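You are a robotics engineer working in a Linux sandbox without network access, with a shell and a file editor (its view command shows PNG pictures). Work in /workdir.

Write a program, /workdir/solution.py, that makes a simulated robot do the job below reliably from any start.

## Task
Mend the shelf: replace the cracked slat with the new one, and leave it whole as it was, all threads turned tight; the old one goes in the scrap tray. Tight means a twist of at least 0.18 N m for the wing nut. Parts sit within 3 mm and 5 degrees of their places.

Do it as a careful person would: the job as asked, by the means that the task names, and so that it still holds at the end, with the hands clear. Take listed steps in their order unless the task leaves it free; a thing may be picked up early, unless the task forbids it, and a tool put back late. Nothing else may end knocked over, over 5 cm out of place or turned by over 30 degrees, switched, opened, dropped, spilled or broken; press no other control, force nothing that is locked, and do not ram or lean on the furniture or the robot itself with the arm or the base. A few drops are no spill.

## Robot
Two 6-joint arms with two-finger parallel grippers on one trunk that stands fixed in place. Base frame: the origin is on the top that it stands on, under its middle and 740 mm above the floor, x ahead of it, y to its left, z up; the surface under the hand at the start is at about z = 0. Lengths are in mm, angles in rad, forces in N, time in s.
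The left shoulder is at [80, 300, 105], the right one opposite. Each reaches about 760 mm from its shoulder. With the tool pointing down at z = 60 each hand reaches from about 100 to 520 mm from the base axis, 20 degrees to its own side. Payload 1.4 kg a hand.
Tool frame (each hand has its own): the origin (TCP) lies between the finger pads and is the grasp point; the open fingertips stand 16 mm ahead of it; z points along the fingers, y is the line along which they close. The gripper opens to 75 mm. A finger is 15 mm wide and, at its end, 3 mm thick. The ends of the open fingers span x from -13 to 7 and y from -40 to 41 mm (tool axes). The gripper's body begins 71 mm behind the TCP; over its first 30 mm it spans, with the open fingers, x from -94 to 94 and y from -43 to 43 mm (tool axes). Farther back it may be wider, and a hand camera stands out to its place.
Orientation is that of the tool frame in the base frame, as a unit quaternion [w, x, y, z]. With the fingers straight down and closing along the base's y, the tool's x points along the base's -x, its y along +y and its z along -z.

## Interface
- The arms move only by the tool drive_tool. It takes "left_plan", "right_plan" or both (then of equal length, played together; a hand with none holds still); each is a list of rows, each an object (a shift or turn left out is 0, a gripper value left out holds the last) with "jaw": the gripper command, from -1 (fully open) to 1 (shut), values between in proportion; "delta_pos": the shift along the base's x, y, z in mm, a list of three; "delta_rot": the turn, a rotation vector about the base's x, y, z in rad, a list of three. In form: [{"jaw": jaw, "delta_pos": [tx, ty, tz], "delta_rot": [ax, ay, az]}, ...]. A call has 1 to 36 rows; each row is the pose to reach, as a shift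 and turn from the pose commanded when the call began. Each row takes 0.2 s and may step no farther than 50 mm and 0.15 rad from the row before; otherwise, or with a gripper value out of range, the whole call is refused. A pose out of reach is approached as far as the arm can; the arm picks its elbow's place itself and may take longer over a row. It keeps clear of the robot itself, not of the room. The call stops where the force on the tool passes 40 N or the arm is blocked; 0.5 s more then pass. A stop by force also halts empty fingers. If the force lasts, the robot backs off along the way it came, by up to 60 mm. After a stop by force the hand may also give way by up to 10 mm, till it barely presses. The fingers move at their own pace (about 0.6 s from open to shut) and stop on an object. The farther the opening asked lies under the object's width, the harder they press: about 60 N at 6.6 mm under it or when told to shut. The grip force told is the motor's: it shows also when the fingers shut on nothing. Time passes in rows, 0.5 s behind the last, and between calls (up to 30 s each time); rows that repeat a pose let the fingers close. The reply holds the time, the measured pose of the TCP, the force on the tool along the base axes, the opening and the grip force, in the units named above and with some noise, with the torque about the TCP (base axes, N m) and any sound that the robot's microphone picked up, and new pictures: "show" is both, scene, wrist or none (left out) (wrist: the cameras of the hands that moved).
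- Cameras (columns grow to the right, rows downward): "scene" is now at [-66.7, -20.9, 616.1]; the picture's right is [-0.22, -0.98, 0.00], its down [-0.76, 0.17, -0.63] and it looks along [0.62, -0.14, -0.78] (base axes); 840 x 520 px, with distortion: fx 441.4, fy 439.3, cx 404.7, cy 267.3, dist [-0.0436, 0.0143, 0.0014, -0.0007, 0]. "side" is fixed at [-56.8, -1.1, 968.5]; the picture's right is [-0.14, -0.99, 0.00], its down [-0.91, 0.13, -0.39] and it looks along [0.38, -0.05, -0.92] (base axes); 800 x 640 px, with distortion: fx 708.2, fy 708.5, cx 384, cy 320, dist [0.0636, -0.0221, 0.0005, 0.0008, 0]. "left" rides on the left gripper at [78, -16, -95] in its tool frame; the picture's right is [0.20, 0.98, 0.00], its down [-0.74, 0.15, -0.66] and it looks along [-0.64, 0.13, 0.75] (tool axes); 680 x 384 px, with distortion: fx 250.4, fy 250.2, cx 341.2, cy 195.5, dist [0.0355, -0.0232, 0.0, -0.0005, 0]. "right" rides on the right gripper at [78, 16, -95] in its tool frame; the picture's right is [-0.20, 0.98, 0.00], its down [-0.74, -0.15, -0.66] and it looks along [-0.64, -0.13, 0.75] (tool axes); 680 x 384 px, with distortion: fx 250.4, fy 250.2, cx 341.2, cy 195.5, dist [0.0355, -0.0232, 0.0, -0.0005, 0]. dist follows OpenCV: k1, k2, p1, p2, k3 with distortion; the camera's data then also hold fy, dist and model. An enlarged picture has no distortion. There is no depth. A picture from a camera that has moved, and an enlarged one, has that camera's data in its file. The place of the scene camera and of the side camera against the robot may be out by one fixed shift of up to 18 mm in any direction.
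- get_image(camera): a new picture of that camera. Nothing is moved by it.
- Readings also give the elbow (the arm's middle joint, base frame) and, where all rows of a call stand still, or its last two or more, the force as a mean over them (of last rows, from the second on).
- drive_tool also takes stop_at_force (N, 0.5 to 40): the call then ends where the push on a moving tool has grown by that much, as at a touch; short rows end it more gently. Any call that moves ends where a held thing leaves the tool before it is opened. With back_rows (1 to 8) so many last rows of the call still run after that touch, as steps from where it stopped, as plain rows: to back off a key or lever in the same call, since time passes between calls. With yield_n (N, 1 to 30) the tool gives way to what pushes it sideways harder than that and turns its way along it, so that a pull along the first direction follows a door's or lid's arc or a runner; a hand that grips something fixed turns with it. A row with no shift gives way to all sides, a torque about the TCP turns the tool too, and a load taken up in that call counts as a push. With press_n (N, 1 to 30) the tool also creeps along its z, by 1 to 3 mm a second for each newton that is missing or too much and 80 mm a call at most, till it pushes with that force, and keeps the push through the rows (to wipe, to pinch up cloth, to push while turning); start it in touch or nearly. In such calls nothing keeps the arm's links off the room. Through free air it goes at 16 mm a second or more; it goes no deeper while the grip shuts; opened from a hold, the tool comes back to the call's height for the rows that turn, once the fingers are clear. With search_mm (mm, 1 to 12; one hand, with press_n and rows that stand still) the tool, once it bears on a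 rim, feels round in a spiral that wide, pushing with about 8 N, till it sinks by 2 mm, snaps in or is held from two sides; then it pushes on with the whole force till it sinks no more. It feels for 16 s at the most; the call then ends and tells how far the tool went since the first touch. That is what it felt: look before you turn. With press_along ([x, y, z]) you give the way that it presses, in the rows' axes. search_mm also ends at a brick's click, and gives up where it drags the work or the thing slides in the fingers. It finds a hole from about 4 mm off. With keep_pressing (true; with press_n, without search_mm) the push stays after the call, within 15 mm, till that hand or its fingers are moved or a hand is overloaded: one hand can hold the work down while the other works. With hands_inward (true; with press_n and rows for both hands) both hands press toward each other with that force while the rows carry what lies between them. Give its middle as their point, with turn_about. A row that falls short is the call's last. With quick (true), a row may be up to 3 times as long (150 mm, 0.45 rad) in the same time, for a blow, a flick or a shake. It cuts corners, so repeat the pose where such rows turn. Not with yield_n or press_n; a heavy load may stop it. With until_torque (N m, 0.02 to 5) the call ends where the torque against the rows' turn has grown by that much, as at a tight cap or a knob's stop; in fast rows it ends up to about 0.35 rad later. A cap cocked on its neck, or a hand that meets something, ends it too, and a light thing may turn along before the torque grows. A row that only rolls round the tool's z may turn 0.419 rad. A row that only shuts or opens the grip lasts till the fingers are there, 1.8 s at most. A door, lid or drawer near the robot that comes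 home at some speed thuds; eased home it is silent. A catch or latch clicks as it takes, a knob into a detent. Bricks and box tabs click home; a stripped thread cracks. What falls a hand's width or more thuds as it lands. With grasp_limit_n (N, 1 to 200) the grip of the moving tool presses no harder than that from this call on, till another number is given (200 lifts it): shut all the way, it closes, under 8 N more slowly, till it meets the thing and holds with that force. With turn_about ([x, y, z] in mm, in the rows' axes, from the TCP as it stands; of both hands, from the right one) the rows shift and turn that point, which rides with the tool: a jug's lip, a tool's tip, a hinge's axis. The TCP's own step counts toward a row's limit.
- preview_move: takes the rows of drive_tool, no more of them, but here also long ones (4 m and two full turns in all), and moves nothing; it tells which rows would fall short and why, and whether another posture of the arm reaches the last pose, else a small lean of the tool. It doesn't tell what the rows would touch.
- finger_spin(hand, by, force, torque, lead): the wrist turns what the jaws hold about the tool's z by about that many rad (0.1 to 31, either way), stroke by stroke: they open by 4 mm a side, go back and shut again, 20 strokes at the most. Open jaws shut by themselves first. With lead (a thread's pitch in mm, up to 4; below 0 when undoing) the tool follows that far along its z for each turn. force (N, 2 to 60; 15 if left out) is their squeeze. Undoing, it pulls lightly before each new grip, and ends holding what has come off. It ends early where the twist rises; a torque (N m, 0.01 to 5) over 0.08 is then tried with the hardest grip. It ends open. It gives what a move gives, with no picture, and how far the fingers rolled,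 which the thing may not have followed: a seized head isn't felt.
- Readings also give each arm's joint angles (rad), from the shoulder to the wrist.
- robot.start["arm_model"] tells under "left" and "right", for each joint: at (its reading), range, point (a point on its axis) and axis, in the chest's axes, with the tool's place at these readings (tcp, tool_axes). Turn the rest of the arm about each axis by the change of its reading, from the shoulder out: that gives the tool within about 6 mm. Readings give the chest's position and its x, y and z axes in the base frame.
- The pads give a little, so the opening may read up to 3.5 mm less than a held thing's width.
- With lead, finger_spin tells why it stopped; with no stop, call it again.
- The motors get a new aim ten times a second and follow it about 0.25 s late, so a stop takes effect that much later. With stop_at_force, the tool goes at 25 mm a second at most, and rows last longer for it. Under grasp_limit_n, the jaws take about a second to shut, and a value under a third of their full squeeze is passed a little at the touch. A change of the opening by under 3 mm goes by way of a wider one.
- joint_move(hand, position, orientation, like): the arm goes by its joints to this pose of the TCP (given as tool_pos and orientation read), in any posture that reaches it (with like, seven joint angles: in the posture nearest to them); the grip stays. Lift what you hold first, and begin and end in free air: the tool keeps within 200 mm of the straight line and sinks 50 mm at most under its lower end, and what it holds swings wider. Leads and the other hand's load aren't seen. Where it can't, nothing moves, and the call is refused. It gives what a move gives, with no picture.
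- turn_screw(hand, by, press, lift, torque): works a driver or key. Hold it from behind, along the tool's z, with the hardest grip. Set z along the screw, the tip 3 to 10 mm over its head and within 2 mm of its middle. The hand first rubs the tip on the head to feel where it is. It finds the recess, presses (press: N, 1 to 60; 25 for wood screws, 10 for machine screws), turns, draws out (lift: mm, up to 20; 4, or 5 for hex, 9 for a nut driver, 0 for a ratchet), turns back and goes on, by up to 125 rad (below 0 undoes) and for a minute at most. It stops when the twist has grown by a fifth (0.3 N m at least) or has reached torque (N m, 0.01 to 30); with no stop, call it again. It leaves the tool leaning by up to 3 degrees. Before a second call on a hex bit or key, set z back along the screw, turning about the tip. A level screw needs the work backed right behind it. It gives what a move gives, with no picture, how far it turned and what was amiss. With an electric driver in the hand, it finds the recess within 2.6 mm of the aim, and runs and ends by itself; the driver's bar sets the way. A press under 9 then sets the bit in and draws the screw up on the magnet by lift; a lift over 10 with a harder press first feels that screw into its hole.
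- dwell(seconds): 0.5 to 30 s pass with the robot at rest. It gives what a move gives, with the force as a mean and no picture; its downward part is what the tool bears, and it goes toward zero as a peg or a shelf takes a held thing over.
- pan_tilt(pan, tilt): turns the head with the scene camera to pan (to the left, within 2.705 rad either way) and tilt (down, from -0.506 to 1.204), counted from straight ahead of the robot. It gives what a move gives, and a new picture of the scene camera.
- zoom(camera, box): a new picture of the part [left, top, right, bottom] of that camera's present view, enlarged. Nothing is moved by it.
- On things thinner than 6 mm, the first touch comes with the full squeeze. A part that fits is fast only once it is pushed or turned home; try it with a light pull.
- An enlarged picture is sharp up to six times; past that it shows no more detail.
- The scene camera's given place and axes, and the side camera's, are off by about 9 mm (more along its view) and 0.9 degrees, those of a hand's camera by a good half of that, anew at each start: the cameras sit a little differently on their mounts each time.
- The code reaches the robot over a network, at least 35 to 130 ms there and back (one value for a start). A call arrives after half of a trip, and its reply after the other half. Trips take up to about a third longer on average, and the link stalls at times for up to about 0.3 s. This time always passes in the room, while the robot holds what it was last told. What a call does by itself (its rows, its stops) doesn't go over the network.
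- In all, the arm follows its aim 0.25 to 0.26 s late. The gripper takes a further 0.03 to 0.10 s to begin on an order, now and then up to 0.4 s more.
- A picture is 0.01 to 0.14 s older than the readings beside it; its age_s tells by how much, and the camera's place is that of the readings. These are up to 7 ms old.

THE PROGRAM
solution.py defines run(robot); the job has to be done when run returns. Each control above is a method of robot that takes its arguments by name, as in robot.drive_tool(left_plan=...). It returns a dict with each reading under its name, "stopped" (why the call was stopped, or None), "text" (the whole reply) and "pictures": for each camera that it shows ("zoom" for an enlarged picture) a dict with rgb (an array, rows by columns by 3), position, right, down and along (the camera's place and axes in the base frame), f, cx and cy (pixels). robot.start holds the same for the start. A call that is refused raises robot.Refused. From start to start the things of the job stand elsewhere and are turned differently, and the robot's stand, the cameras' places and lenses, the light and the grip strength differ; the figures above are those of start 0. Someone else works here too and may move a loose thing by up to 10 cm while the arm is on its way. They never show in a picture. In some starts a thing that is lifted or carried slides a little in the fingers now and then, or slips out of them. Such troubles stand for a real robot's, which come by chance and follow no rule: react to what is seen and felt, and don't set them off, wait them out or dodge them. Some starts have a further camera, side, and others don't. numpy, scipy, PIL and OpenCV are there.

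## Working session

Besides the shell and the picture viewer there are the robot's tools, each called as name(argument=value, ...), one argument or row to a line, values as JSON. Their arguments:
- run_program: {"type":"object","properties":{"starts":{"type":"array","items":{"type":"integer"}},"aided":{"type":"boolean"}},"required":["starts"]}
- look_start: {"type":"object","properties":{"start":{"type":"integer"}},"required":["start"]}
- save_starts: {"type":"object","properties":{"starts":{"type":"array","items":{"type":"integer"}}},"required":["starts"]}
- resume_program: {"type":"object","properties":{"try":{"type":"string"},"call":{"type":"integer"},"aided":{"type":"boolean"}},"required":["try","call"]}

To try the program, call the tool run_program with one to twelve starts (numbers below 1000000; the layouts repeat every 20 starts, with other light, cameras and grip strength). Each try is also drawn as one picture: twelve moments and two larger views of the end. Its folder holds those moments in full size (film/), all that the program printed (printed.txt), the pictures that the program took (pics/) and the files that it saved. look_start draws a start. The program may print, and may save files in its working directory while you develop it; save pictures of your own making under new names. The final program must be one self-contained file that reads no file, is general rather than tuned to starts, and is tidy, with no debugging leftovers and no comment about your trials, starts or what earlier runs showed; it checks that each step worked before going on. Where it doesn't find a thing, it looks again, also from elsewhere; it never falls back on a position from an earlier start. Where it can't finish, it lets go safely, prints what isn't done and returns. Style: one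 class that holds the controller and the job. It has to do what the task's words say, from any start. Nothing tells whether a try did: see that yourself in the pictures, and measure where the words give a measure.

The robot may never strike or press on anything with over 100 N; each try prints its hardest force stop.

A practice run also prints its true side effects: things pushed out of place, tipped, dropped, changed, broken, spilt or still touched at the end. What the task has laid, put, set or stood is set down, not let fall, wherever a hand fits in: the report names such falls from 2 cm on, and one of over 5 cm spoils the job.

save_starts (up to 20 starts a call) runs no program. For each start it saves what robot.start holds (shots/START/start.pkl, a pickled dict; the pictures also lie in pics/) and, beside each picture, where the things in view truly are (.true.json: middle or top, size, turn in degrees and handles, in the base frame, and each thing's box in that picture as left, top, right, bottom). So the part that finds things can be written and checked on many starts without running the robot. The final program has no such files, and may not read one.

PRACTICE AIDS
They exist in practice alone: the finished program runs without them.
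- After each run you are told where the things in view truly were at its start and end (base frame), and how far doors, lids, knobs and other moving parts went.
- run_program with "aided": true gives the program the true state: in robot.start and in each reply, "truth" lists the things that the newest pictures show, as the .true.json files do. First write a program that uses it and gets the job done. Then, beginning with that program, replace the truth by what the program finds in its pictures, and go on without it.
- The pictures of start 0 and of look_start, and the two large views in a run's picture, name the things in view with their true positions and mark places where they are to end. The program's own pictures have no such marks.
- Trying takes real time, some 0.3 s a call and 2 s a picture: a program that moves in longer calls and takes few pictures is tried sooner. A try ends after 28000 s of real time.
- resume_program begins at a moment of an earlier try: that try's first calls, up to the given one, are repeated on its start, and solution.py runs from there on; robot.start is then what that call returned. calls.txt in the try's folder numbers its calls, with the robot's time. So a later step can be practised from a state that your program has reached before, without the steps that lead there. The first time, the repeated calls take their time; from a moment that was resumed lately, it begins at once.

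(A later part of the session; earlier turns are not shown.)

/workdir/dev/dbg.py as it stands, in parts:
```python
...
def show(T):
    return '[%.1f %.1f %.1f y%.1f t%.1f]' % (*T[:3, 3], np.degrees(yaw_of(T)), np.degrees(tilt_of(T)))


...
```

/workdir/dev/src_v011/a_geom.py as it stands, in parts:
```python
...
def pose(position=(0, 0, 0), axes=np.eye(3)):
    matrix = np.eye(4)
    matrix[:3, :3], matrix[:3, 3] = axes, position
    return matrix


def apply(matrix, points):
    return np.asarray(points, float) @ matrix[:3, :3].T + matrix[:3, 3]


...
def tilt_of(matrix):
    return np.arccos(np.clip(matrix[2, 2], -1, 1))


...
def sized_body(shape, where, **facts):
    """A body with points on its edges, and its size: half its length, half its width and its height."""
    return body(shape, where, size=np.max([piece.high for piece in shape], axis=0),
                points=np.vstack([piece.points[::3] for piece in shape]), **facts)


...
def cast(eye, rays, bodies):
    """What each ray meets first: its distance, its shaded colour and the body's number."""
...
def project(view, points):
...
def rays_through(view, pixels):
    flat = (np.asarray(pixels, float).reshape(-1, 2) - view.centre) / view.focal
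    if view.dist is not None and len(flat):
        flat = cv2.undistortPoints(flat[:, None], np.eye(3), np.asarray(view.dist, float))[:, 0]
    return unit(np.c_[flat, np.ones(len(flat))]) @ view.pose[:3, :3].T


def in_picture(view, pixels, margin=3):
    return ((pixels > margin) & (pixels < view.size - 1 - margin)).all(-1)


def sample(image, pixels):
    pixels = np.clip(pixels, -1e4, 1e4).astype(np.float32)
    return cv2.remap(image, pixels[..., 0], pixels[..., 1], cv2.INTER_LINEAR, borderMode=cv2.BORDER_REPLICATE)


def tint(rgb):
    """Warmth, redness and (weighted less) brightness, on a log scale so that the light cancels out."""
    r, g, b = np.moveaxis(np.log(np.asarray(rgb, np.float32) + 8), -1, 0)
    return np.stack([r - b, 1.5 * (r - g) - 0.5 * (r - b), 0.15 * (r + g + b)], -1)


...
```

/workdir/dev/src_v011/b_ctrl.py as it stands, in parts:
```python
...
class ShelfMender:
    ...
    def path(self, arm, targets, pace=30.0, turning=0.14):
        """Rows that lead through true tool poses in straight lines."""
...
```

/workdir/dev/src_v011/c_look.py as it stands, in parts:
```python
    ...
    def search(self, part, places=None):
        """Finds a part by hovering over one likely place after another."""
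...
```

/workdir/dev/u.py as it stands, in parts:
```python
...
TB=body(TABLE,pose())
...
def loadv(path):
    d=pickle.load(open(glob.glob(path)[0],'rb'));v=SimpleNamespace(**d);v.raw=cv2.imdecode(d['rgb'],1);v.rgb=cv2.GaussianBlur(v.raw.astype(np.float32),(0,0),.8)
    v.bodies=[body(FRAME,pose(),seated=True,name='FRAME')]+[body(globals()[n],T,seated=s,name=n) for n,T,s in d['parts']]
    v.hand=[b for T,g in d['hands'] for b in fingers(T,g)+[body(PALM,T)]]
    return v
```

View /workdir/dev/t.png

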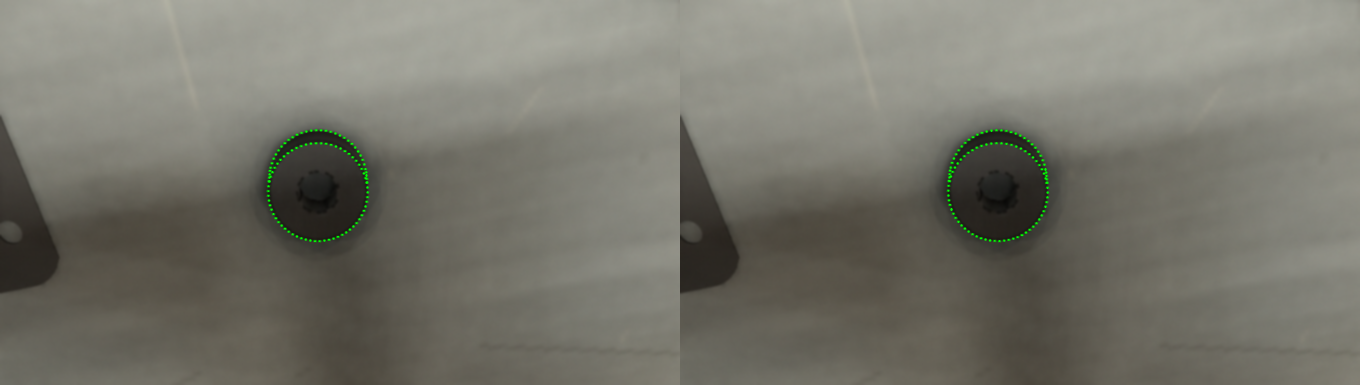

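```bash
cd /workdir && cat > dev/e31.py <<'EOF'
from u import *
import re
def colour_miss(view, thing, others):
    """How far the colours within a thing's outline are from its own, in the light that its surroundings show."""
    outline = project(view, apply(thing.pose, thing.points))
    low, high = outline.min(0) - 12, outline.max(0) + 12
    pixels = np.array(list(product(*np.linspace(np.maximum(low, 0), np.minimum(high, view.size - 1), 50).T)))
    _, colour, owner = cast(view.pose[:3, 3], rays_through(view, pixels), [thing] + others)
    miss = tint(sample(view.rgb, pixels[None])[0]) - tint(colour)
    d=miss[owner == 0] - np.median(miss[owner != 0], axis=0)
    return np.percentile(norm(d, axis=1), 70), np.median(d,axis=0), in_picture(view,outline).mean()
for log in sorted(glob.glob('runs/01[01]*/log.txt')+glob.glob('runs/009*/log.txt')):
    for l in open(log):
        m=re.search(r'choose v(\d+) (.*?) True (\S+).*(\[[^\]]*\]) true (.*)',l)
        if not m: continue
        v=loadv(os.path.dirname(log)+'/v%03d*'%int(m[1]))
        k=v.tag+1
        part=v.bodies[k]; others=[b for i,b in enumerate(v.bodies) if i!=k]+[TB]+v.hand
        c,d,ins=colour_miss(v,sized_body(part.shape,part.pose),others)
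        try: t=np.array(m[5].split(']')[0][1:].split(),float); e=norm(t[:2]-part.pose[:2,3])
        except Exception: e=-1
        print('%-12s %s err %3d cm %.2f in %.2f'%(m[2],'BAD' if e>12 else 'ok ',e,c,ins),d,m[3],log[5:-8],m[1],'t%d'%np.degrees(tilt_of(part.pose)))
EOF
python3 dev/e31.py | sort > dev/e31.txt; wc -l dev/e31.txt; grep -v 'wing nut     ok\|tray' dev/e31.txt; grep 'wing nut     ok\|tray' dev/e31.txt | sort -k1,1 -k7,7 | awk 'NR%4==1'
```

```text
126 dev/e31.txt
batten       ok  err   1 cm 0.24 in 1.00 [-0.19 -0.03 -0.01] 0.79/125 011_start11 146 t0
collar       BAD err  12 cm 0.48 in 1.00 [-0.09  0.12  0.36] 0.62/30 011_start9 385 t90
collar       BAD err  26 cm 0.45 in 0.66 [-0.26 -0.08  0.18] 0.70/41 011_start9 293 t87
collar       BAD err  57 cm 0.41 in 1.00 [0.05 0.12 0.31] 0.62/29 011_start9 496 t90
collar       BAD err  64 cm 0.52 in 0.80 [ 0.31 -0.02  0.38] 0.60/39 011_start4 100 t92
collar       BAD err  76 cm 0.45 in 1.00 [-0.12 -0.05  0.13] 0.62/41 011_start9 218 t90
collar       BAD err  80 cm 0.46 in 1.00 [ 0.05 -0.01  0.12] 0.63/42 011_start9 438 t90
collar       BAD err  80 cm 0.47 in 1.00 [ 0.03 -0.01  0.16] 0.61/41 011_start9 367 t90
collar       BAD err 101 cm 0.52 in 1.00 [ 0.33 -0.01  0.38] 0.66/48 011_start4 118 t86
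collar       BAD err 103 cm 0.53 in 1.00 [ 0.33 -0.01  0.37] 0.66/43 011_start4 131 t94
collar       BAD err 120 cm 0.73 in 0.73 [ 0.5  -0.    0.41] 0.59/32 011_start6 115 t79
collar       BAD err 140 cm 0.46 in 0.76 [ 0.15 -0.05  0.42] 0.66/25 011_start3 136 t93
collar       BAD err 152 cm 0.37 in 1.00 [-0.17 -0.    0.18] 0.60/34 011_start9 468 t91
collar       BAD err 158 cm 0.45 in 1.00 [-0.23 -0.01  0.26] 0.59/22 011_start9 491 t97
collar       BAD err 195 cm 0.52 in 1.00 [ 0.04 -0.05  0.41] 0.63/41 011_start4 179 t94
collar       BAD err 232 cm 0.19 in 1.00 [ 0.08 -0.04  0.1 ] 0.68/38 011_start0 207 t90
collar       ok  err   0 cm 0.18 in 1.00 [ 0.04 -0.01  0.16] 1.00/51 009_start10 192 t2
collar       ok  err   0 cm 0.21 in 1.00 [ 0.04 -0.01  0.18] 1.00/50 011_start8 102 t3
collar       ok  err   1 cm 0.14 in 1.00 [ 0.06 -0.01  0.06] 0.99/48 011_start6 120 t1
collar       ok  err   1 cm 0.15 in 1.00 [ 0.05 -0.01  0.12] 1.00/51 011_start8 202 t1
collar       ok  err   1 cm 0.19 in 1.00 [ 0.04 -0.01  0.17] 1.00/50 011_start8 183 t2
collar       ok  err   1 cm 0.19 in 1.00 [ 0.05 -0.01  0.15] 1.00/55 011_start8 120 t1
collar       ok  err   1 cm 0.20 in 1.00 [ 0.05 -0.01  0.18] 1.00/49 011_start0 116 t2
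collar       ok  err   1 cm 0.21 in 1.00 [ 0.03 -0.01  0.15] 1.00/54 011_start2 109 t1
collar       ok  err   1 cm 0.22 in 1.00 [ 0.04 -0.01  0.19] 1.00/50 011_start14 149 t2
collar       ok  err   1 cm 0.23 in 1.00 [ 0.03 -0.01  0.19] 1.00/50 011_start2 127 t2
collar       ok  err   1 cm 0.23 in 1.00 [ 0.04 -0.01  0.2 ] 1.00/51 011_start13 148 t3
collar       ok  err   1 cm 0.23 in 1.00 [ 0.04 -0.01  0.21] 1.00/50 011_start11 142 t2
collar       ok  err   1 cm 0.24 in 1.00 [ 0.03 -0.01  0.21] 1.00/51 011_start6 97 t2
collar       ok  err   1 cm 0.24 in 1.00 [ 0.04 -0.01  0.19] 1.00/51 011_start14 131 t3
collar       ok  err   1 cm 0.26 in 1.00 [ 0.04 -0.01  0.21] 1.00/50 011_start3 118 t3
collar       ok  err   1 cm 0.26 in 1.00 [ 0.04 -0.01  0.22] 0.98/54 011_start4 93 t3
collar       ok  err   1 cm 0.26 in 1.00 [ 0.05 -0.01  0.25] 1.00/66 011_start4 270 t4
collar       ok  err   1 cm 0.27 in 1.00 [ 0.04 -0.    0.21] 1.00/51 011_start9 158 t2
collar       ok  err   1 cm 0.27 in 1.00 [ 0.04 -0.01  0.22] 1.00/51 011_start13 130 t3
collar       ok  err   1 cm 0.27 in 1.00 [ 0.07 -0.    0.18] 0.97/58 011_start0 98 t2
collar       ok  err   1 cm 0.32 in 1.00 [ 0.19 -0.    0.15] 0.92/84 011_start14 113 t2
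collar       ok  err   1 cm 0.51 in 1.00 [ 0.21 -0.    0.34] 0.66/41 011_start4 238 t86
collar       ok  err   2 cm 0.21 in 1.00 [ 0.03 -0.01  0.19] 1.00/50 011_start11 124 t2
collar       ok  err   2 cm 0.24 in 1.00 [ 0.05 -0.01  0.21] 1.00/51 011_start1 129 t3
collar       ok  err   2 cm 0.25 in 1.00 [ 0.03 -0.01  0.21] 1.00/50 011_start1 109 t2
collar       ok  err   2 cm 0.38 in 1.00 [0.14 0.   0.23] 0.84/79 011_start4 247 t0
collar       ok  err   2 cm 0.44 in 1.00 [0.32 0.02 0.21] 0.75/59 011_start3 156 t105
collar       ok  err   7 cm 0.29 in 1.00 [ 0.03 -0.01  0.16] 0.79/45 011_start17 119 t97
collar       ok  err   8 cm 0.49 in 1.00 [0.26 0.01 0.22] 0.59/27 011_start4 222 t87
cracked slat ok  err   0 cm 0.11 in 1.00 [-0.07  0.01 -0.01] 0.97/95 011_start14 173 t0
cracked slat ok  err   1 cm 0.13 in 1.00 [-0.05  0.02  0.02] 0.81/89 009_start7 135 t0
cracked slat ok  err   2 cm 0.13 in 1.00 [ 0.07 -0.02  0.03] 0.74/83 011_start1 151 t2
cracked slat ok  err   3 cm 0.13 in 0.99 [ 0.07 -0.02  0.05] 0.83/92 011_start1 146 t10
cracked slat ok  err   7 cm 0.13 in 0.98 [ 0.07 -0.02  0.04] 0.77/80 011_start1 156 t1
cracked slat ok  err   9 cm 0.43 in 1.00 [ 0.29  0.3  -0.02] 0.87/60 011_start0 137 t3
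slat         BAD err  19 cm 0.22 in 1.00 [-0.15  0.04 -0.04] 0.84/86 011_start6 5 t1
slat         BAD err 317 cm 0.95 in 1.00 [ 0.24  0.82 -0.21] 0.64/62 011_start9 11 t0
slat         ok  err   0 cm 0.19 in 1.00 [-0.14  0.04 -0.04] 0.96/102 011_start6 178 t0
slat         ok  err   0 cm 0.21 in 1.00 [-0.15  0.06 -0.07] 0.98/70 009_start10 12 t0
slat         ok  err   0 cm 0.22 in 1.00 [-0.12  0.06 -0.14] 0.99/114 011_start8 149 t0
slat         ok  err   0 cm 0.22 in 1.00 [-0.15  0.05 -0.12] 0.69/97 011_start4 294 t0
slat         ok  err   0 cm 0.22 in 1.00 [-0.17  0.03 -0.09] 0.98/86 011_start11 9 t0
slat         ok  err   0 cm 0.23 in 1.00 [-0.15  0.04 -0.12] 1.00/79 011_start4 9 t0
slat         ok  err   0 cm 0.24 in 1.00 [-0.12  0.06 -0.15] 1.00/80 011_start8 9 t0
slat         ok  err   0 cm 0.25 in 1.00 [-0.13  0.04 -0.11] 0.86/67 011_start3 5 t0
slat         ok  err   0 cm 0.28 in 1.00 [-0.17  0.05 -0.1 ] 0.98/135 009_start15 12 t0
slat         ok  err   1 cm 0.12 in 0.92 [-0.03  0.01  0.04] 0.91/102 011_start6 158 t3
slat         ok  err   1 cm 0.20 in 1.00 [-0.14  0.03 -0.09] 0.98/65 011_start14 5 t0
slat         ok  err   1 cm 0.23 in 1.00 [-0.14  0.03 -0.06] 0.68/66 011_start14 212 t0
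slat         ok  err   1 cm 0.23 in 1.00 [-0.14  0.05 -0.08] 0.97/61 011_start1 5 t0
slat         ok  err   1 cm 0.28 in 1.00 [-0.13  0.05 -0.09] 0.84/62 009_start7 5 t0
slat         ok  err   2 cm 0.21 in 1.00 [-0.14  0.04 -0.09] 0.71/68 011_start14 209 t0
slat         ok  err   3 cm 0.21 in 1.00 [-0.11  0.06 -0.08] 1.00/64 009_start5 5 t0
slat         ok  err   3 cm 0.23 in 1.00 [-0.14  0.05 -0.1 ] 0.64/64 011_start2 5 t0
slat         ok  err   5 cm 0.21 in 0.99 [-0.12  0.04 -0.07] 0.98/74 011_start0 5 t0
slat         ok  err   6 cm 0.25 in 1.00 [-0.17  0.03 -0.07] 1.00/69 011_start13 5 t0
slat         ok  err   7 cm 0.23 in 0.91 [-0.09  0.04 -0.14] 0.82/36 011_start6 147 t0
slat         ok  err   7 cm 0.26 in 1.00 [-0.13  0.04 -0.09] 0.85/56 011_start17 5 t0
wing nut     BAD err  94 cm 0.73 in 0.19 [ 0.5   0.01 -0.46] 0.79/37 011_start9 96 t110
scrap tray   ok  err   6 cm 0.44 in 0.99 [-0.26 -0.23  0.  ] 0.70/96 011_start4 10 t0
scrap tray   ok  err   1 cm 0.54 in 1.00 [-0.31 -0.27  0.01] 0.68/114 011_start1 157 t3
scrap tray   ok  err   3 cm 0.54 in 1.00 [-0.32 -0.28 -0.02] 0.65/100 009_start7 10 t0
scrap tray   ok  err   8 cm 0.57 in 0.94 [-0.35 -0.29  0.04] 0.70/112 011_start8 10 t1
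scrap tray   ok  err   1 cm 0.61 in 1.00 [-0.4  -0.34  0.06] 0.66/132 011_start3 10 t1
scrap tray   ok  err   3 cm 0.70 in 1.00 [-0.48 -0.4   0.1 ] 0.72/98 011_start2 10 t1
wing nut     ok  err   1 cm 0.13 in 1.00 [-0.03 -0.02  0.04] 0.89/86 011_start8 84 t1
wing nut     ok  err   1 cm 0.13 in 1.00 [-0.05 -0.03  0.03] 0.90/113 011_start14 101 t0
wing nut     ok  err   1 cm 0.14 in 1.00 [-0.04 -0.02  0.03] 0.84/92 011_start0 42 t1
wing nut     ok  err   2 cm 0.14 in 1.00 [-0.03 -0.02  0.01] 0.84/94 011_start0 75 t1
wing nut     ok  err   1 cm 0.15 in 1.00 [-0.05 -0.03  0.04] 0.85/99 011_start14 44 t0
wing nut     ok  err   1 cm 0.19 in 1.00 [-0.04 -0.03  0.06] 0.77/75 011_start2 58 t0
wing nut     ok  err   2 cm 0.56 in 1.00 [-0.33 -0.04  0.06] 0.81/91 011_start9 122 t1
```

```bash
cd /workdir && ls runs/011_start0 | grep -v '^v\|^cp'; grep -h 'scrap tray True' runs/*/log.txt | sed 's/.*true//' | sort | uniq -c | sort -rn | head; dev/L 011_start1 455 495 | grep -v 'choose.*False' | cut -c1-165; dev/L 011_start2 113 150 | grep -v 'choose.*False\|< ease\|< reach' | cut -c1-165;  dev/L 011_start8 605 616 | grep -v 'choose.*False' | cut -c1-165
```

```text
calls.txt
film
film.png
log.txt
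pics
printed.txt
solution.py
     66  [  5. 380.   0.] y0 t0
455 1084s    !! DROP hoist cracked slat [-1.4 -29.9 70.8 y-0.3 t1.1] true [ -1. -31.  69.] y0 t1
457 1087s    !! SETBACK in hoist the cracked slat slipped out of the fingers
457 1087s   > empty_hand
459 1091s   > search cracked slat
462 1105s     on_table 0.93 [-29.4 -29.9 0.0 y-0.5 t0.0]
464 1115s     on_table 0.91 [-29.4 -37.9 0.0 y-0.5 t0.0]
464 1115s     choose v146 cracked slat True 0.83/92 0.36/33 guess [-1.4 -29.9 26.0 y-0.3 t18.1] [1.8 -31.0 24.7 y-0.0 t10.5] true [  1. -34.  20.] y0 t0
464 1115s   > search scrap tray
467 1129s     look v147 l x1.0 False 0.00/0 0.00/0 [ 0.4  0.1  0.1  0.  -0.   0. ]
467 1129s     on_table 0.93 [4.9 382.9 0.0 y-0.1 t0.0]
467 1129s     choose v147 scrap tray True 0.63/108 0.63/106 0.60/97 guess [8.9 378.9 -0.0 y-0.1 t0.0] [6.8 379.2 -0.8 y-0.2 t3.6] true [  5. 380.   0.] y0 t0
467 1129s   > pick cracked slat
469 1143s     fit v148 cracked slat True 0.42/25 0.40/29 0.36/25 [-6.2 -31.8 24.5 y-0.2 t10.5] true [  1. -34.  20.] y0 t0
470 1147s    < reach None [ 0.   0.4 -1.5  0.3  0.3 -0.1]
471 1150s    < ease None [ 0.6 -0.9  1.4 -0.2 -0.1  0.3] gap 59.8 F [ 0.6 -0.9  0.3] Tz -0.04
472 1150s     fit v149 cracked slat False 0.34/34 0.33/31 0.33/36 [-6.2 -31.8 24.5 y-0.2 t10.5] true [  1. -34.  20.] y0 t0
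472 1150s   !! SETBACK in pick the cracked slat is not where it was
472 1150s   > empty_hand
474 1156s   > search cracked slat
477 1169s     on_table 0.93 [-26.2 -23.8 0.0 y-0.2 t0.0]
479 1179s     on_table 0.91 [-26.2 -35.8 0.0 y-0.2 t0.0]
479 1179s     choose v151 cracked slat True 0.74/83 0.47/56 guess [-6.2 -31.8 26.1 y-0.2 t3.4] [1.5 -31.9 25.9 y-0.5 t2.7] true [  1. -34.  20.] y0 t0
479 1179s   > search scrap tray
482 1193s     look v152 l x1.0 False 0.00/0 0.00/0 [-0.4 -0.1 -0.3  0.1  0.1  0. ]
482 1193s     on_table 0.93 [6.8 383.2 0.0 y-0.2 t0.0]
482 1193s     choose v152 scrap tray True 0.63/101 0.62/101 0.62/105 guess [6.8 379.2 -0.0 y-0.2 t0.0] [7.1 378.8 -0.5 y0.6 t2.9] true [  5. 380.   0.] y0 t0
482 1193s   > pick cracked slat
484 1205s     fit v153 cracked slat True 0.70/55 0.69/54 0.61/39 [-7.9 -33.2 25.7 y0.1 t2.7] true [  1. -34.  20.] y0 t0
486 1212s    < reach None [ 0.1  0.4 -1.5  0.2  0.1  0. ]
487 1215s    < ease None [ 1.2 -0.8  2.5 -0.4 -0.3 -0.1] gap 59.7 F [ 2.  -2.  -0.5] Tz -0.02
488 1215s     fit v154 cracked slat True 0.51/36 0.49/41 0.48/39 [-12.8 -33.5 25.6 y0.7 t2.7] true [  1. -34.  20.] y0 t0
491 1225s    < reach None [ 1.3 -1.3  1.5 -0.5 -0.2  0. ]
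492 1227s    !! SETBACK in grasp the fingers missed the cracked slat
492 1227s   > empty_hand
494 1232s   > search cracked slat

113 361s    !! DROP carry wing nut [-97.7 -2.3 71.0 y-177.9 t1.0] true [-98.  -3.  70.] y182 t1
115 368s    !! SETBACK in carry the wing nut slipped out of the fingers
115 368s   > empty_hand
117 372s   > search wing nut
122 379s     choose v36 wing nut True 0.80/70 0.76/71 0.74/67 guess [-169.8 2.2 0.0 y0.0 t0.0] [-167.0 6.9 7.7 y-112.2 t88.0] true [-167.   -4.   -6.] y83 t90
122 379s   > plan_righting wing nut
122 379s   > pick wing nut
125 398s     fit v38 wing nut True 0.84/137 [-166.6 6.2 7.6 y-114.6 t87.9] true [-167.   -4.   -6.] y83 t90
129 404s     fit v40 wing nut True 0.75/129 0.77/134 [-166.9 6.0 7.5 y-114.8 t87.9] true [-167.   -4.   -6.] y83 t90
133 415s    < grasp None [-166.9 6.0 7.5 y-114.8 t87.9] true [-167.   -4.   -5.] y84 t90 gap 38.9 F [-0.2 -2.2  5. ] Tz 0.00
135 419s    < lifts True [-171.8 3.4 13.6 y-115.3 t86.6] true [-172.   -7.    1.] y83 t89 gap 38.9 F [-0.1  0.6 -0.5] Tz -0.06
135 419s   > place right
138 422s      fit v43 wing nut True 0.81/134 [-176.5 0.9 71.5 y-116.2 t85.7] true [-177.  -10.   58.] y83 t88
138 422s    < hoist None [-176.5 0.9 71.5 y-116.2 t85.7] true [-177.  -10.   58.] y83 t88 gap 38.9 F [-1.8 -0.7 -2.8] Tz 0.00
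141 430s      fit v45 wing nut True 0.90/149 [-168.7 221.7 68.6 y-18.9 t24.8] true [-166.  220.   63.] y165 t27
141 430s    < carry None [-168.7 221.7 68.6 y-18.9 t24.8] true [-166.  220.   63.] y165 t27 gap 38.9 F [ 0.  -0.8  0.1] Tz 0.01
148 444s     fit v47 wing nut False 0.16/25 0.56/110 [-164.4 226.0 3.0 y-18.1 t25.6] true [-169.  225.    0.] y163 t0
148 444s   !! SETBACK in place the wing nut does not lie as it was laid
148 444s   > empty_hand
150 449s   > search wing nut

606 1518s     fit v196 collar True 0.61/69 0.68/68 [94.2 0.8 45.7 y-0.0 t0.4] true [93.  0. 46.] y1 t0
606 1518s == checkpoint 22
606 1518s  > seat collar
606 1518s   > pick collar
610 1532s     fit v198 collar True 0.91/94 [-46.8 -254.3 0.2 y0.5 t3.1] true [ -46. -255.    0.] y-4 t0
611 1535s    < reach None [-0.6  0.4 -0.8  0.1  0.4 -0.2]
612 1538s    < ease None [-0.3 -0.1  1.   0.1 -0.2  0.2] gap 38.2 F [-1.9  0.2  0. ] Tz -0.03
614 1538s     fit v200 collar False 0.00/0 0.00/0 [-46.8 -254.3 0.2 y0.5 t3.1] true [  13. -227.    0.] y-4 t0
614 1538s   !! SETBACK in pick the collar is not where it was
614 1538s   > empty_hand
616 1544s   > search collar
```

```bash
cd /workdir && cat > dev/shares.py <<'EOF'
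import re,sys,glob,numpy as np,collections
D=collections.defaultdict(list)
for pat in sys.argv[1:]:
  for log in sorted(glob.glob(f'runs/{pat}*/log.txt')):
    if '011_start9' in log: continue
    for l in open(log):
        m=re.search(r'(fit|nut) v(\d+) (.*?) ?(True|False) ((?:[\d.]+/\d+ )+)\[(\S+) (\S+) (\S+) y(\S+) t(\S+)\] true \[(.*)\]',l)
        if not m: continue
        sh=max(float(x.split('/')[0]) for x in m[5].split())
        t=np.array(m[11].split(),float); e=np.array([m[6],m[7],m[8]],float)-t
        D[m[1]+' '+m[3]+(' table' if t[2]<3 else '')].append((sh,m[4],np.linalg.norm(e[:2]),log[5:-8],m[2]))
for k,v in sorted(D.items()):
    good=sorted(x for x in v if x[2]<8)
    print(k,len(v),np.percentile([x[0] for x in good],[1,5,25,50]).round(2),'low:',[(x[0],x[1][0],x[3],x[4]) for x in good[:3]],'far:',[(x[0],x[1][0],int(x[2])) for x in v if x[2]>=8][:12])
EOF
python3 dev/shares.py 009 011
```

```text
fit batten 222 [0.6  0.69 0.77 0.82] low: [(0.47, 'T', '011_start13', '156'), (0.5, 'T', '011_start14', '157'), (0.6, 'T', '009_start7', '119')] far: []
fit batten table 78 [0.76 0.81 0.93 0.97] low: [(0.73, 'T', '011_start11', '158'), (0.77, 'T', '011_start11', '175'), (0.78, 'T', '011_start11', '152')] far: []
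fit collar 264 [0.62 0.73 0.9  0.95] low: [(0.42, 'F', '011_start4', '240'), (0.55, 'T', '011_start2', '111'), (0.61, 'T', '011_start8', '104')] far: [(0.55, 'T', 139), (0.25, 'F', 139), (0.46, 'F', 64), (0.82, 'T', 110), (0.11, 'F', 110), (0.63, 'T', 113), (0.01, 'F', 113), (0.21, 'F', 195), (0.47, 'F', 8)]
fit collar table 125 [0.78 0.81 0.88 0.93] low: [(0.78, 'T', '011_start6', '203'), (0.78, 'T', '011_start8', '117'), (0.79, 'T', '011_start11', '121')] far: [(0.02, 'F', 120), (0.0, 'F', 65)]
fit cracked slat 103 [0.41 0.51 0.67 0.8 ] low: [(0.34, 'F', '011_start1', '149'), (0.42, 'T', '011_start1', '148'), (0.5, 'T', '011_start13', '164')] far: [(0.92, 'T', 10), (0.88, 'T', 65), (0.87, 'F', 65), (0.96, 'T', 51), (0.99, 'T', 9), (0.47, 'T', 9), (0.45, 'T', 9), (0.44, 'F', 9), (0.43, 'F', 9), (0.43, 'F', 9), (0.7, 'T', 8), (0.51, 'T', 13)]
fit cracked slat table 12 [0.63 0.65 0.73 0.86] low: [(0.63, 'T', '009_start7', '138'), (0.67, 'T', '009_start7', '137'), (0.67, 'T', '009_start7', '134')] far: []
fit scrap tray table 16 [0.58 0.6  0.63 0.64] low: [(0.58, 'T', '011_start2', '151'), (0.61, 'T', '011_start11', '164'), (0.63, 'T', '009_start5', '103')] far: [(0.54, 'T', 41), (0.77, 'T', 67), (0.79, 'T', 10), (0.64, 'T', 8)]
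fit slat 151 [0.6  0.7  0.82 0.86] low: [(0.59, 'T', '011_start6', '163'), (0.6, 'T', '011_start6', '162'), (0.6, 'T', '011_start6', '164')] far: [(0.9, 'T', 8), (0.76, 'T', 9), (0.61, 'T', 10), (0.68, 'T', 11), (0.42, 'F', 11), (0.38, 'F', 12), (0.42, 'F', 12), (0.52, 'F', 12), (0.74, 'T', 11), (0.69, 'T', 8), (0.68, 'T', 8), (0.8, 'T', 9)]
fit slat table 41 [0.77 0.8  0.83 0.86] low: [(0.76, 'T', '011_start0', '150'), (0.78, 'T', '011_start8', '142'), (0.8, 'T', '011_start14', '214')] far: [(0.51, 'F', 55)]
fit wing nut 91 [0.72 0.81 0.87 0.92] low: [(0.65, 'F', '011_start17', '41'), (0.73, 'T', '009_start7', '293'), (0.8, 'T', '011_start4', '29')] far: [(0.81, 'T', 10)]
fit wing nut table 92 [0.71 0.74 0.81 0.87] low: [(0.56, 'F', '011_start2', '47'), (0.73, 'T', '011_start6', '43'), (0.73, 'T', '011_start4', '33')] far: [(0.79, 'T', 8), (0.94, 'T', 8), (0.84, 'T', 10), (0.77, 'T', 10)]
nut  901 [0.79 0.86 0.9  0.92] low: [(0.36, 'F', '009_start10', '231'), (0.39, 'F', '009_start15', '166'), (0.58, 'F', '009_start10', '255')] far: []
```

```bash
cd /workdir && awk '$1>=588 && $1<=605' runs/011_start14/log.txt | cut -c1-160; for r in runs/009* runs/011*; do echo -n "$r "; awk '/> seat slat/{f=1} f&&/< carry/{print; exit}' $r/log.txt | cut -c1-110; done
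```

```text
588 1362s    < ease None [ 1.8  0.2  4.1  0.2 -0.3  0. ][1.9 -32.8 19.2 y0.0 t0.4] true [  0. -33.  20.] y180 t0 gap 43.0 F [3.9 2.8 2.9] Tz 0.01
591 1366s     look v189 r x1.0 True 0.68/503 [-0.1  0.8 -0.  -0.  -0.   0.1]
591 1366s     fit v189 slat True 0.91/87 0.88/84 0.88/84 [6.5 -32.8 19.1 y0.0 t0.4] true [  0. -33.  20.] y180 t0
591 1366s   > pick slat
593 1371s     look v190 r x1.0 True 0.73/524 [-0.1 -0.2 -0.1 -0.  -0.   0. ]
593 1371s     fit v190 slat True 0.85/73 [6.3 -32.6 19.1 y0.1 t0.4] true [  0. -33.  20.] y180 t0
595 1377s    < reach None [-0.4  0.5 -1.8  0.   0.2  0.1]
596 1380s    < ease None [-0.5 -0.1  0.6  0.  -0.  -0.1] gap 59.2 F [3.1 2.3 1.1] Tz 0.01
597 1380s     look v191 r x1.0 True 0.61/429 [-0.2  0.4  0.1  0.   0.1 -0. ]
597 1380s     fit v191 slat True 0.89/87 [6.3 -32.7 19.1 y0.2 t0.4] true [  0. -33.  20.] y180 t0
598 1382s    < grasp None [6.3 -32.7 19.1 y0.2 t0.4] true [  0. -33.  20.] y180 t0 gap 42.8 F [ 0.3  0.  -0.8] Tz -0.04
599 1385s     < ease None [-0.7 -0.  -6.8 -0.3  0.5 -0. ][5.5 -33.0 26.3 y-0.1 t0.2] true [  0. -34.  26.] y180 t1 gap 42.8 F [ 1.3  0.5 -1.1] Tz -0.02
600 1385s      look v192 r x1.0 True 0.62/416 [ 0.  -0.5  0.  -0.   0.   0. ]
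600 1385s    < lifts True [5.5 -33.5 26.4 y-0.1 t0.2] true [  0. -34.  26.] y180 t1 gap 42.8 F [ 1.3  0.5 -1.1] Tz -0.02
600 1385s   > place right
602 1388s      look v193 r x1.0 True 0.75/425 [-0.1  0.6 -0.2 -0.  -0.   0. ]
602 1388s      fit v193 slat True 0.85/50 [3.1 -35.4 71.6 y-0.0 t2.3] true [ -3. -36.  70.] y180 t2
602 1388s    < hoist None [3.1 -35.4 71.6 y-0.0 t2.3] true [ -3. -36.  70.] y180 t2 gap 42.8 F [ 0.   0.9 -2.6] Tz -0.02
604 1391s      look v194 r x1.0 True 0.79/432 [ 0.4 -0.6  0.2  0.1 -0.1 -0.1]
604 1391s      fit v194 slat True 0.88/52 [-1.3 -34.0 77.0 y-0.2 t0.8] true [ -7. -34.  78.] y180 t1
604 1391s    < carry None [-1.3 -34.0 77.0 y-0.2 t0.8] true [ -7. -34.  78.] y180 t1 gap 42.8 F [-0.6 -0.9 -1.1] Tz -0.04
605 1394s    < reach None [ 0.7  0.4  0.7  0.2 -0.2  0.2]
runs/009_start10 369 992s    < carry None [-0.9 -34.1 80.1 y-0.0 t0.2] true [ -3. -35.  80.] y180 t0 gap 42.8 F [-1.  -1.5 -2.6
runs/009_start15 364 960s    < carry None [0.8 -34.1 80.9 y-0.1 t0.3] true [  0. -34.  81.] y0 t0 gap 43.3 F [ 0.7  0.8 -0.2] T
runs/009_start5 356 973s    < carry None [0.8 -34.3 82.6 y0.3 t0.1] true [ -3. -35.  81.] y180 t1 gap 42.8 F [ 0.   1.3 -0.6] 
runs/009_start7 473 1154s    < carry None [-0.2 -33.2 80.0 y0.2 t0.5] true [  0. -34.  79.] y180 t1 gap 43.1 F [-1.1 -1.4 -0.1
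runs/011_start0 466 1221s    < carry None [0.1 -33.9 81.3 y0.1 t0.4] true [ -4. -34.  82.] y180 t1 gap 42.9 F [ 1.4  0.6 -0.8]
runs/011_start1 543 1370s    < carry None [0.9 -33.0 83.0 y0.1 t0.1] true [  0. -34.  83.] y180 t0 gap 42.9 F [-0.6 -1.2  0.3]
runs/011_start11 535 1290s    < carry None [0.3 -32.2 82.9 y0.2 t0.3] true [ -2. -32.  82.] y0 t0 gap 43.0 F [2.7 3.  0.9] Tz -
runs/011_start13 539 1280s    < carry None [-1.1 -32.2 78.8 y0.3 t0.5] true [ -2. -33.  79.] y180 t1 gap 43.1 F [-0.7 -0.6 -1.8
runs/011_start14 582 1348s    < carry None [-0.3 -33.7 81.7 y0.3 t0.1] true [ -2. -34.  82.] y180 t0 gap 43.0 F [0.5 0.4 0.6] T
runs/011_start17 runs/011_start2 479 1263s    < carry None [-0.0 -32.4 81.8 y0.2 t0.2] true [  0. -33.  82.] y180 t0 gap 43.0 F [ 0.2  0.3 -1.2
runs/011_start3 runs/011_start4 638 1549s    < carry None [-0.2 -33.5 80.1 y-0.1 t0.3] true [ -2. -34.  80.] y0 t0 gap 43.0 F [-1.5 -0.4 -2. ]
runs/011_start6 480 1227s    < carry None [2.5 -32.9 81.5 y-0.2 t0.2] true [ -6. -34.  80.] y1 t23 gap 43.1 F [ 0.5  0.4 -0.2]
runs/011_start8 466 1199s     < carry None [-186.9 -224.0 80.6 y0.2 t0.4] true [-188. -225.   80.] y0 t0 gap 43.1 F [-1.   0.2
runs/011_start9 
```

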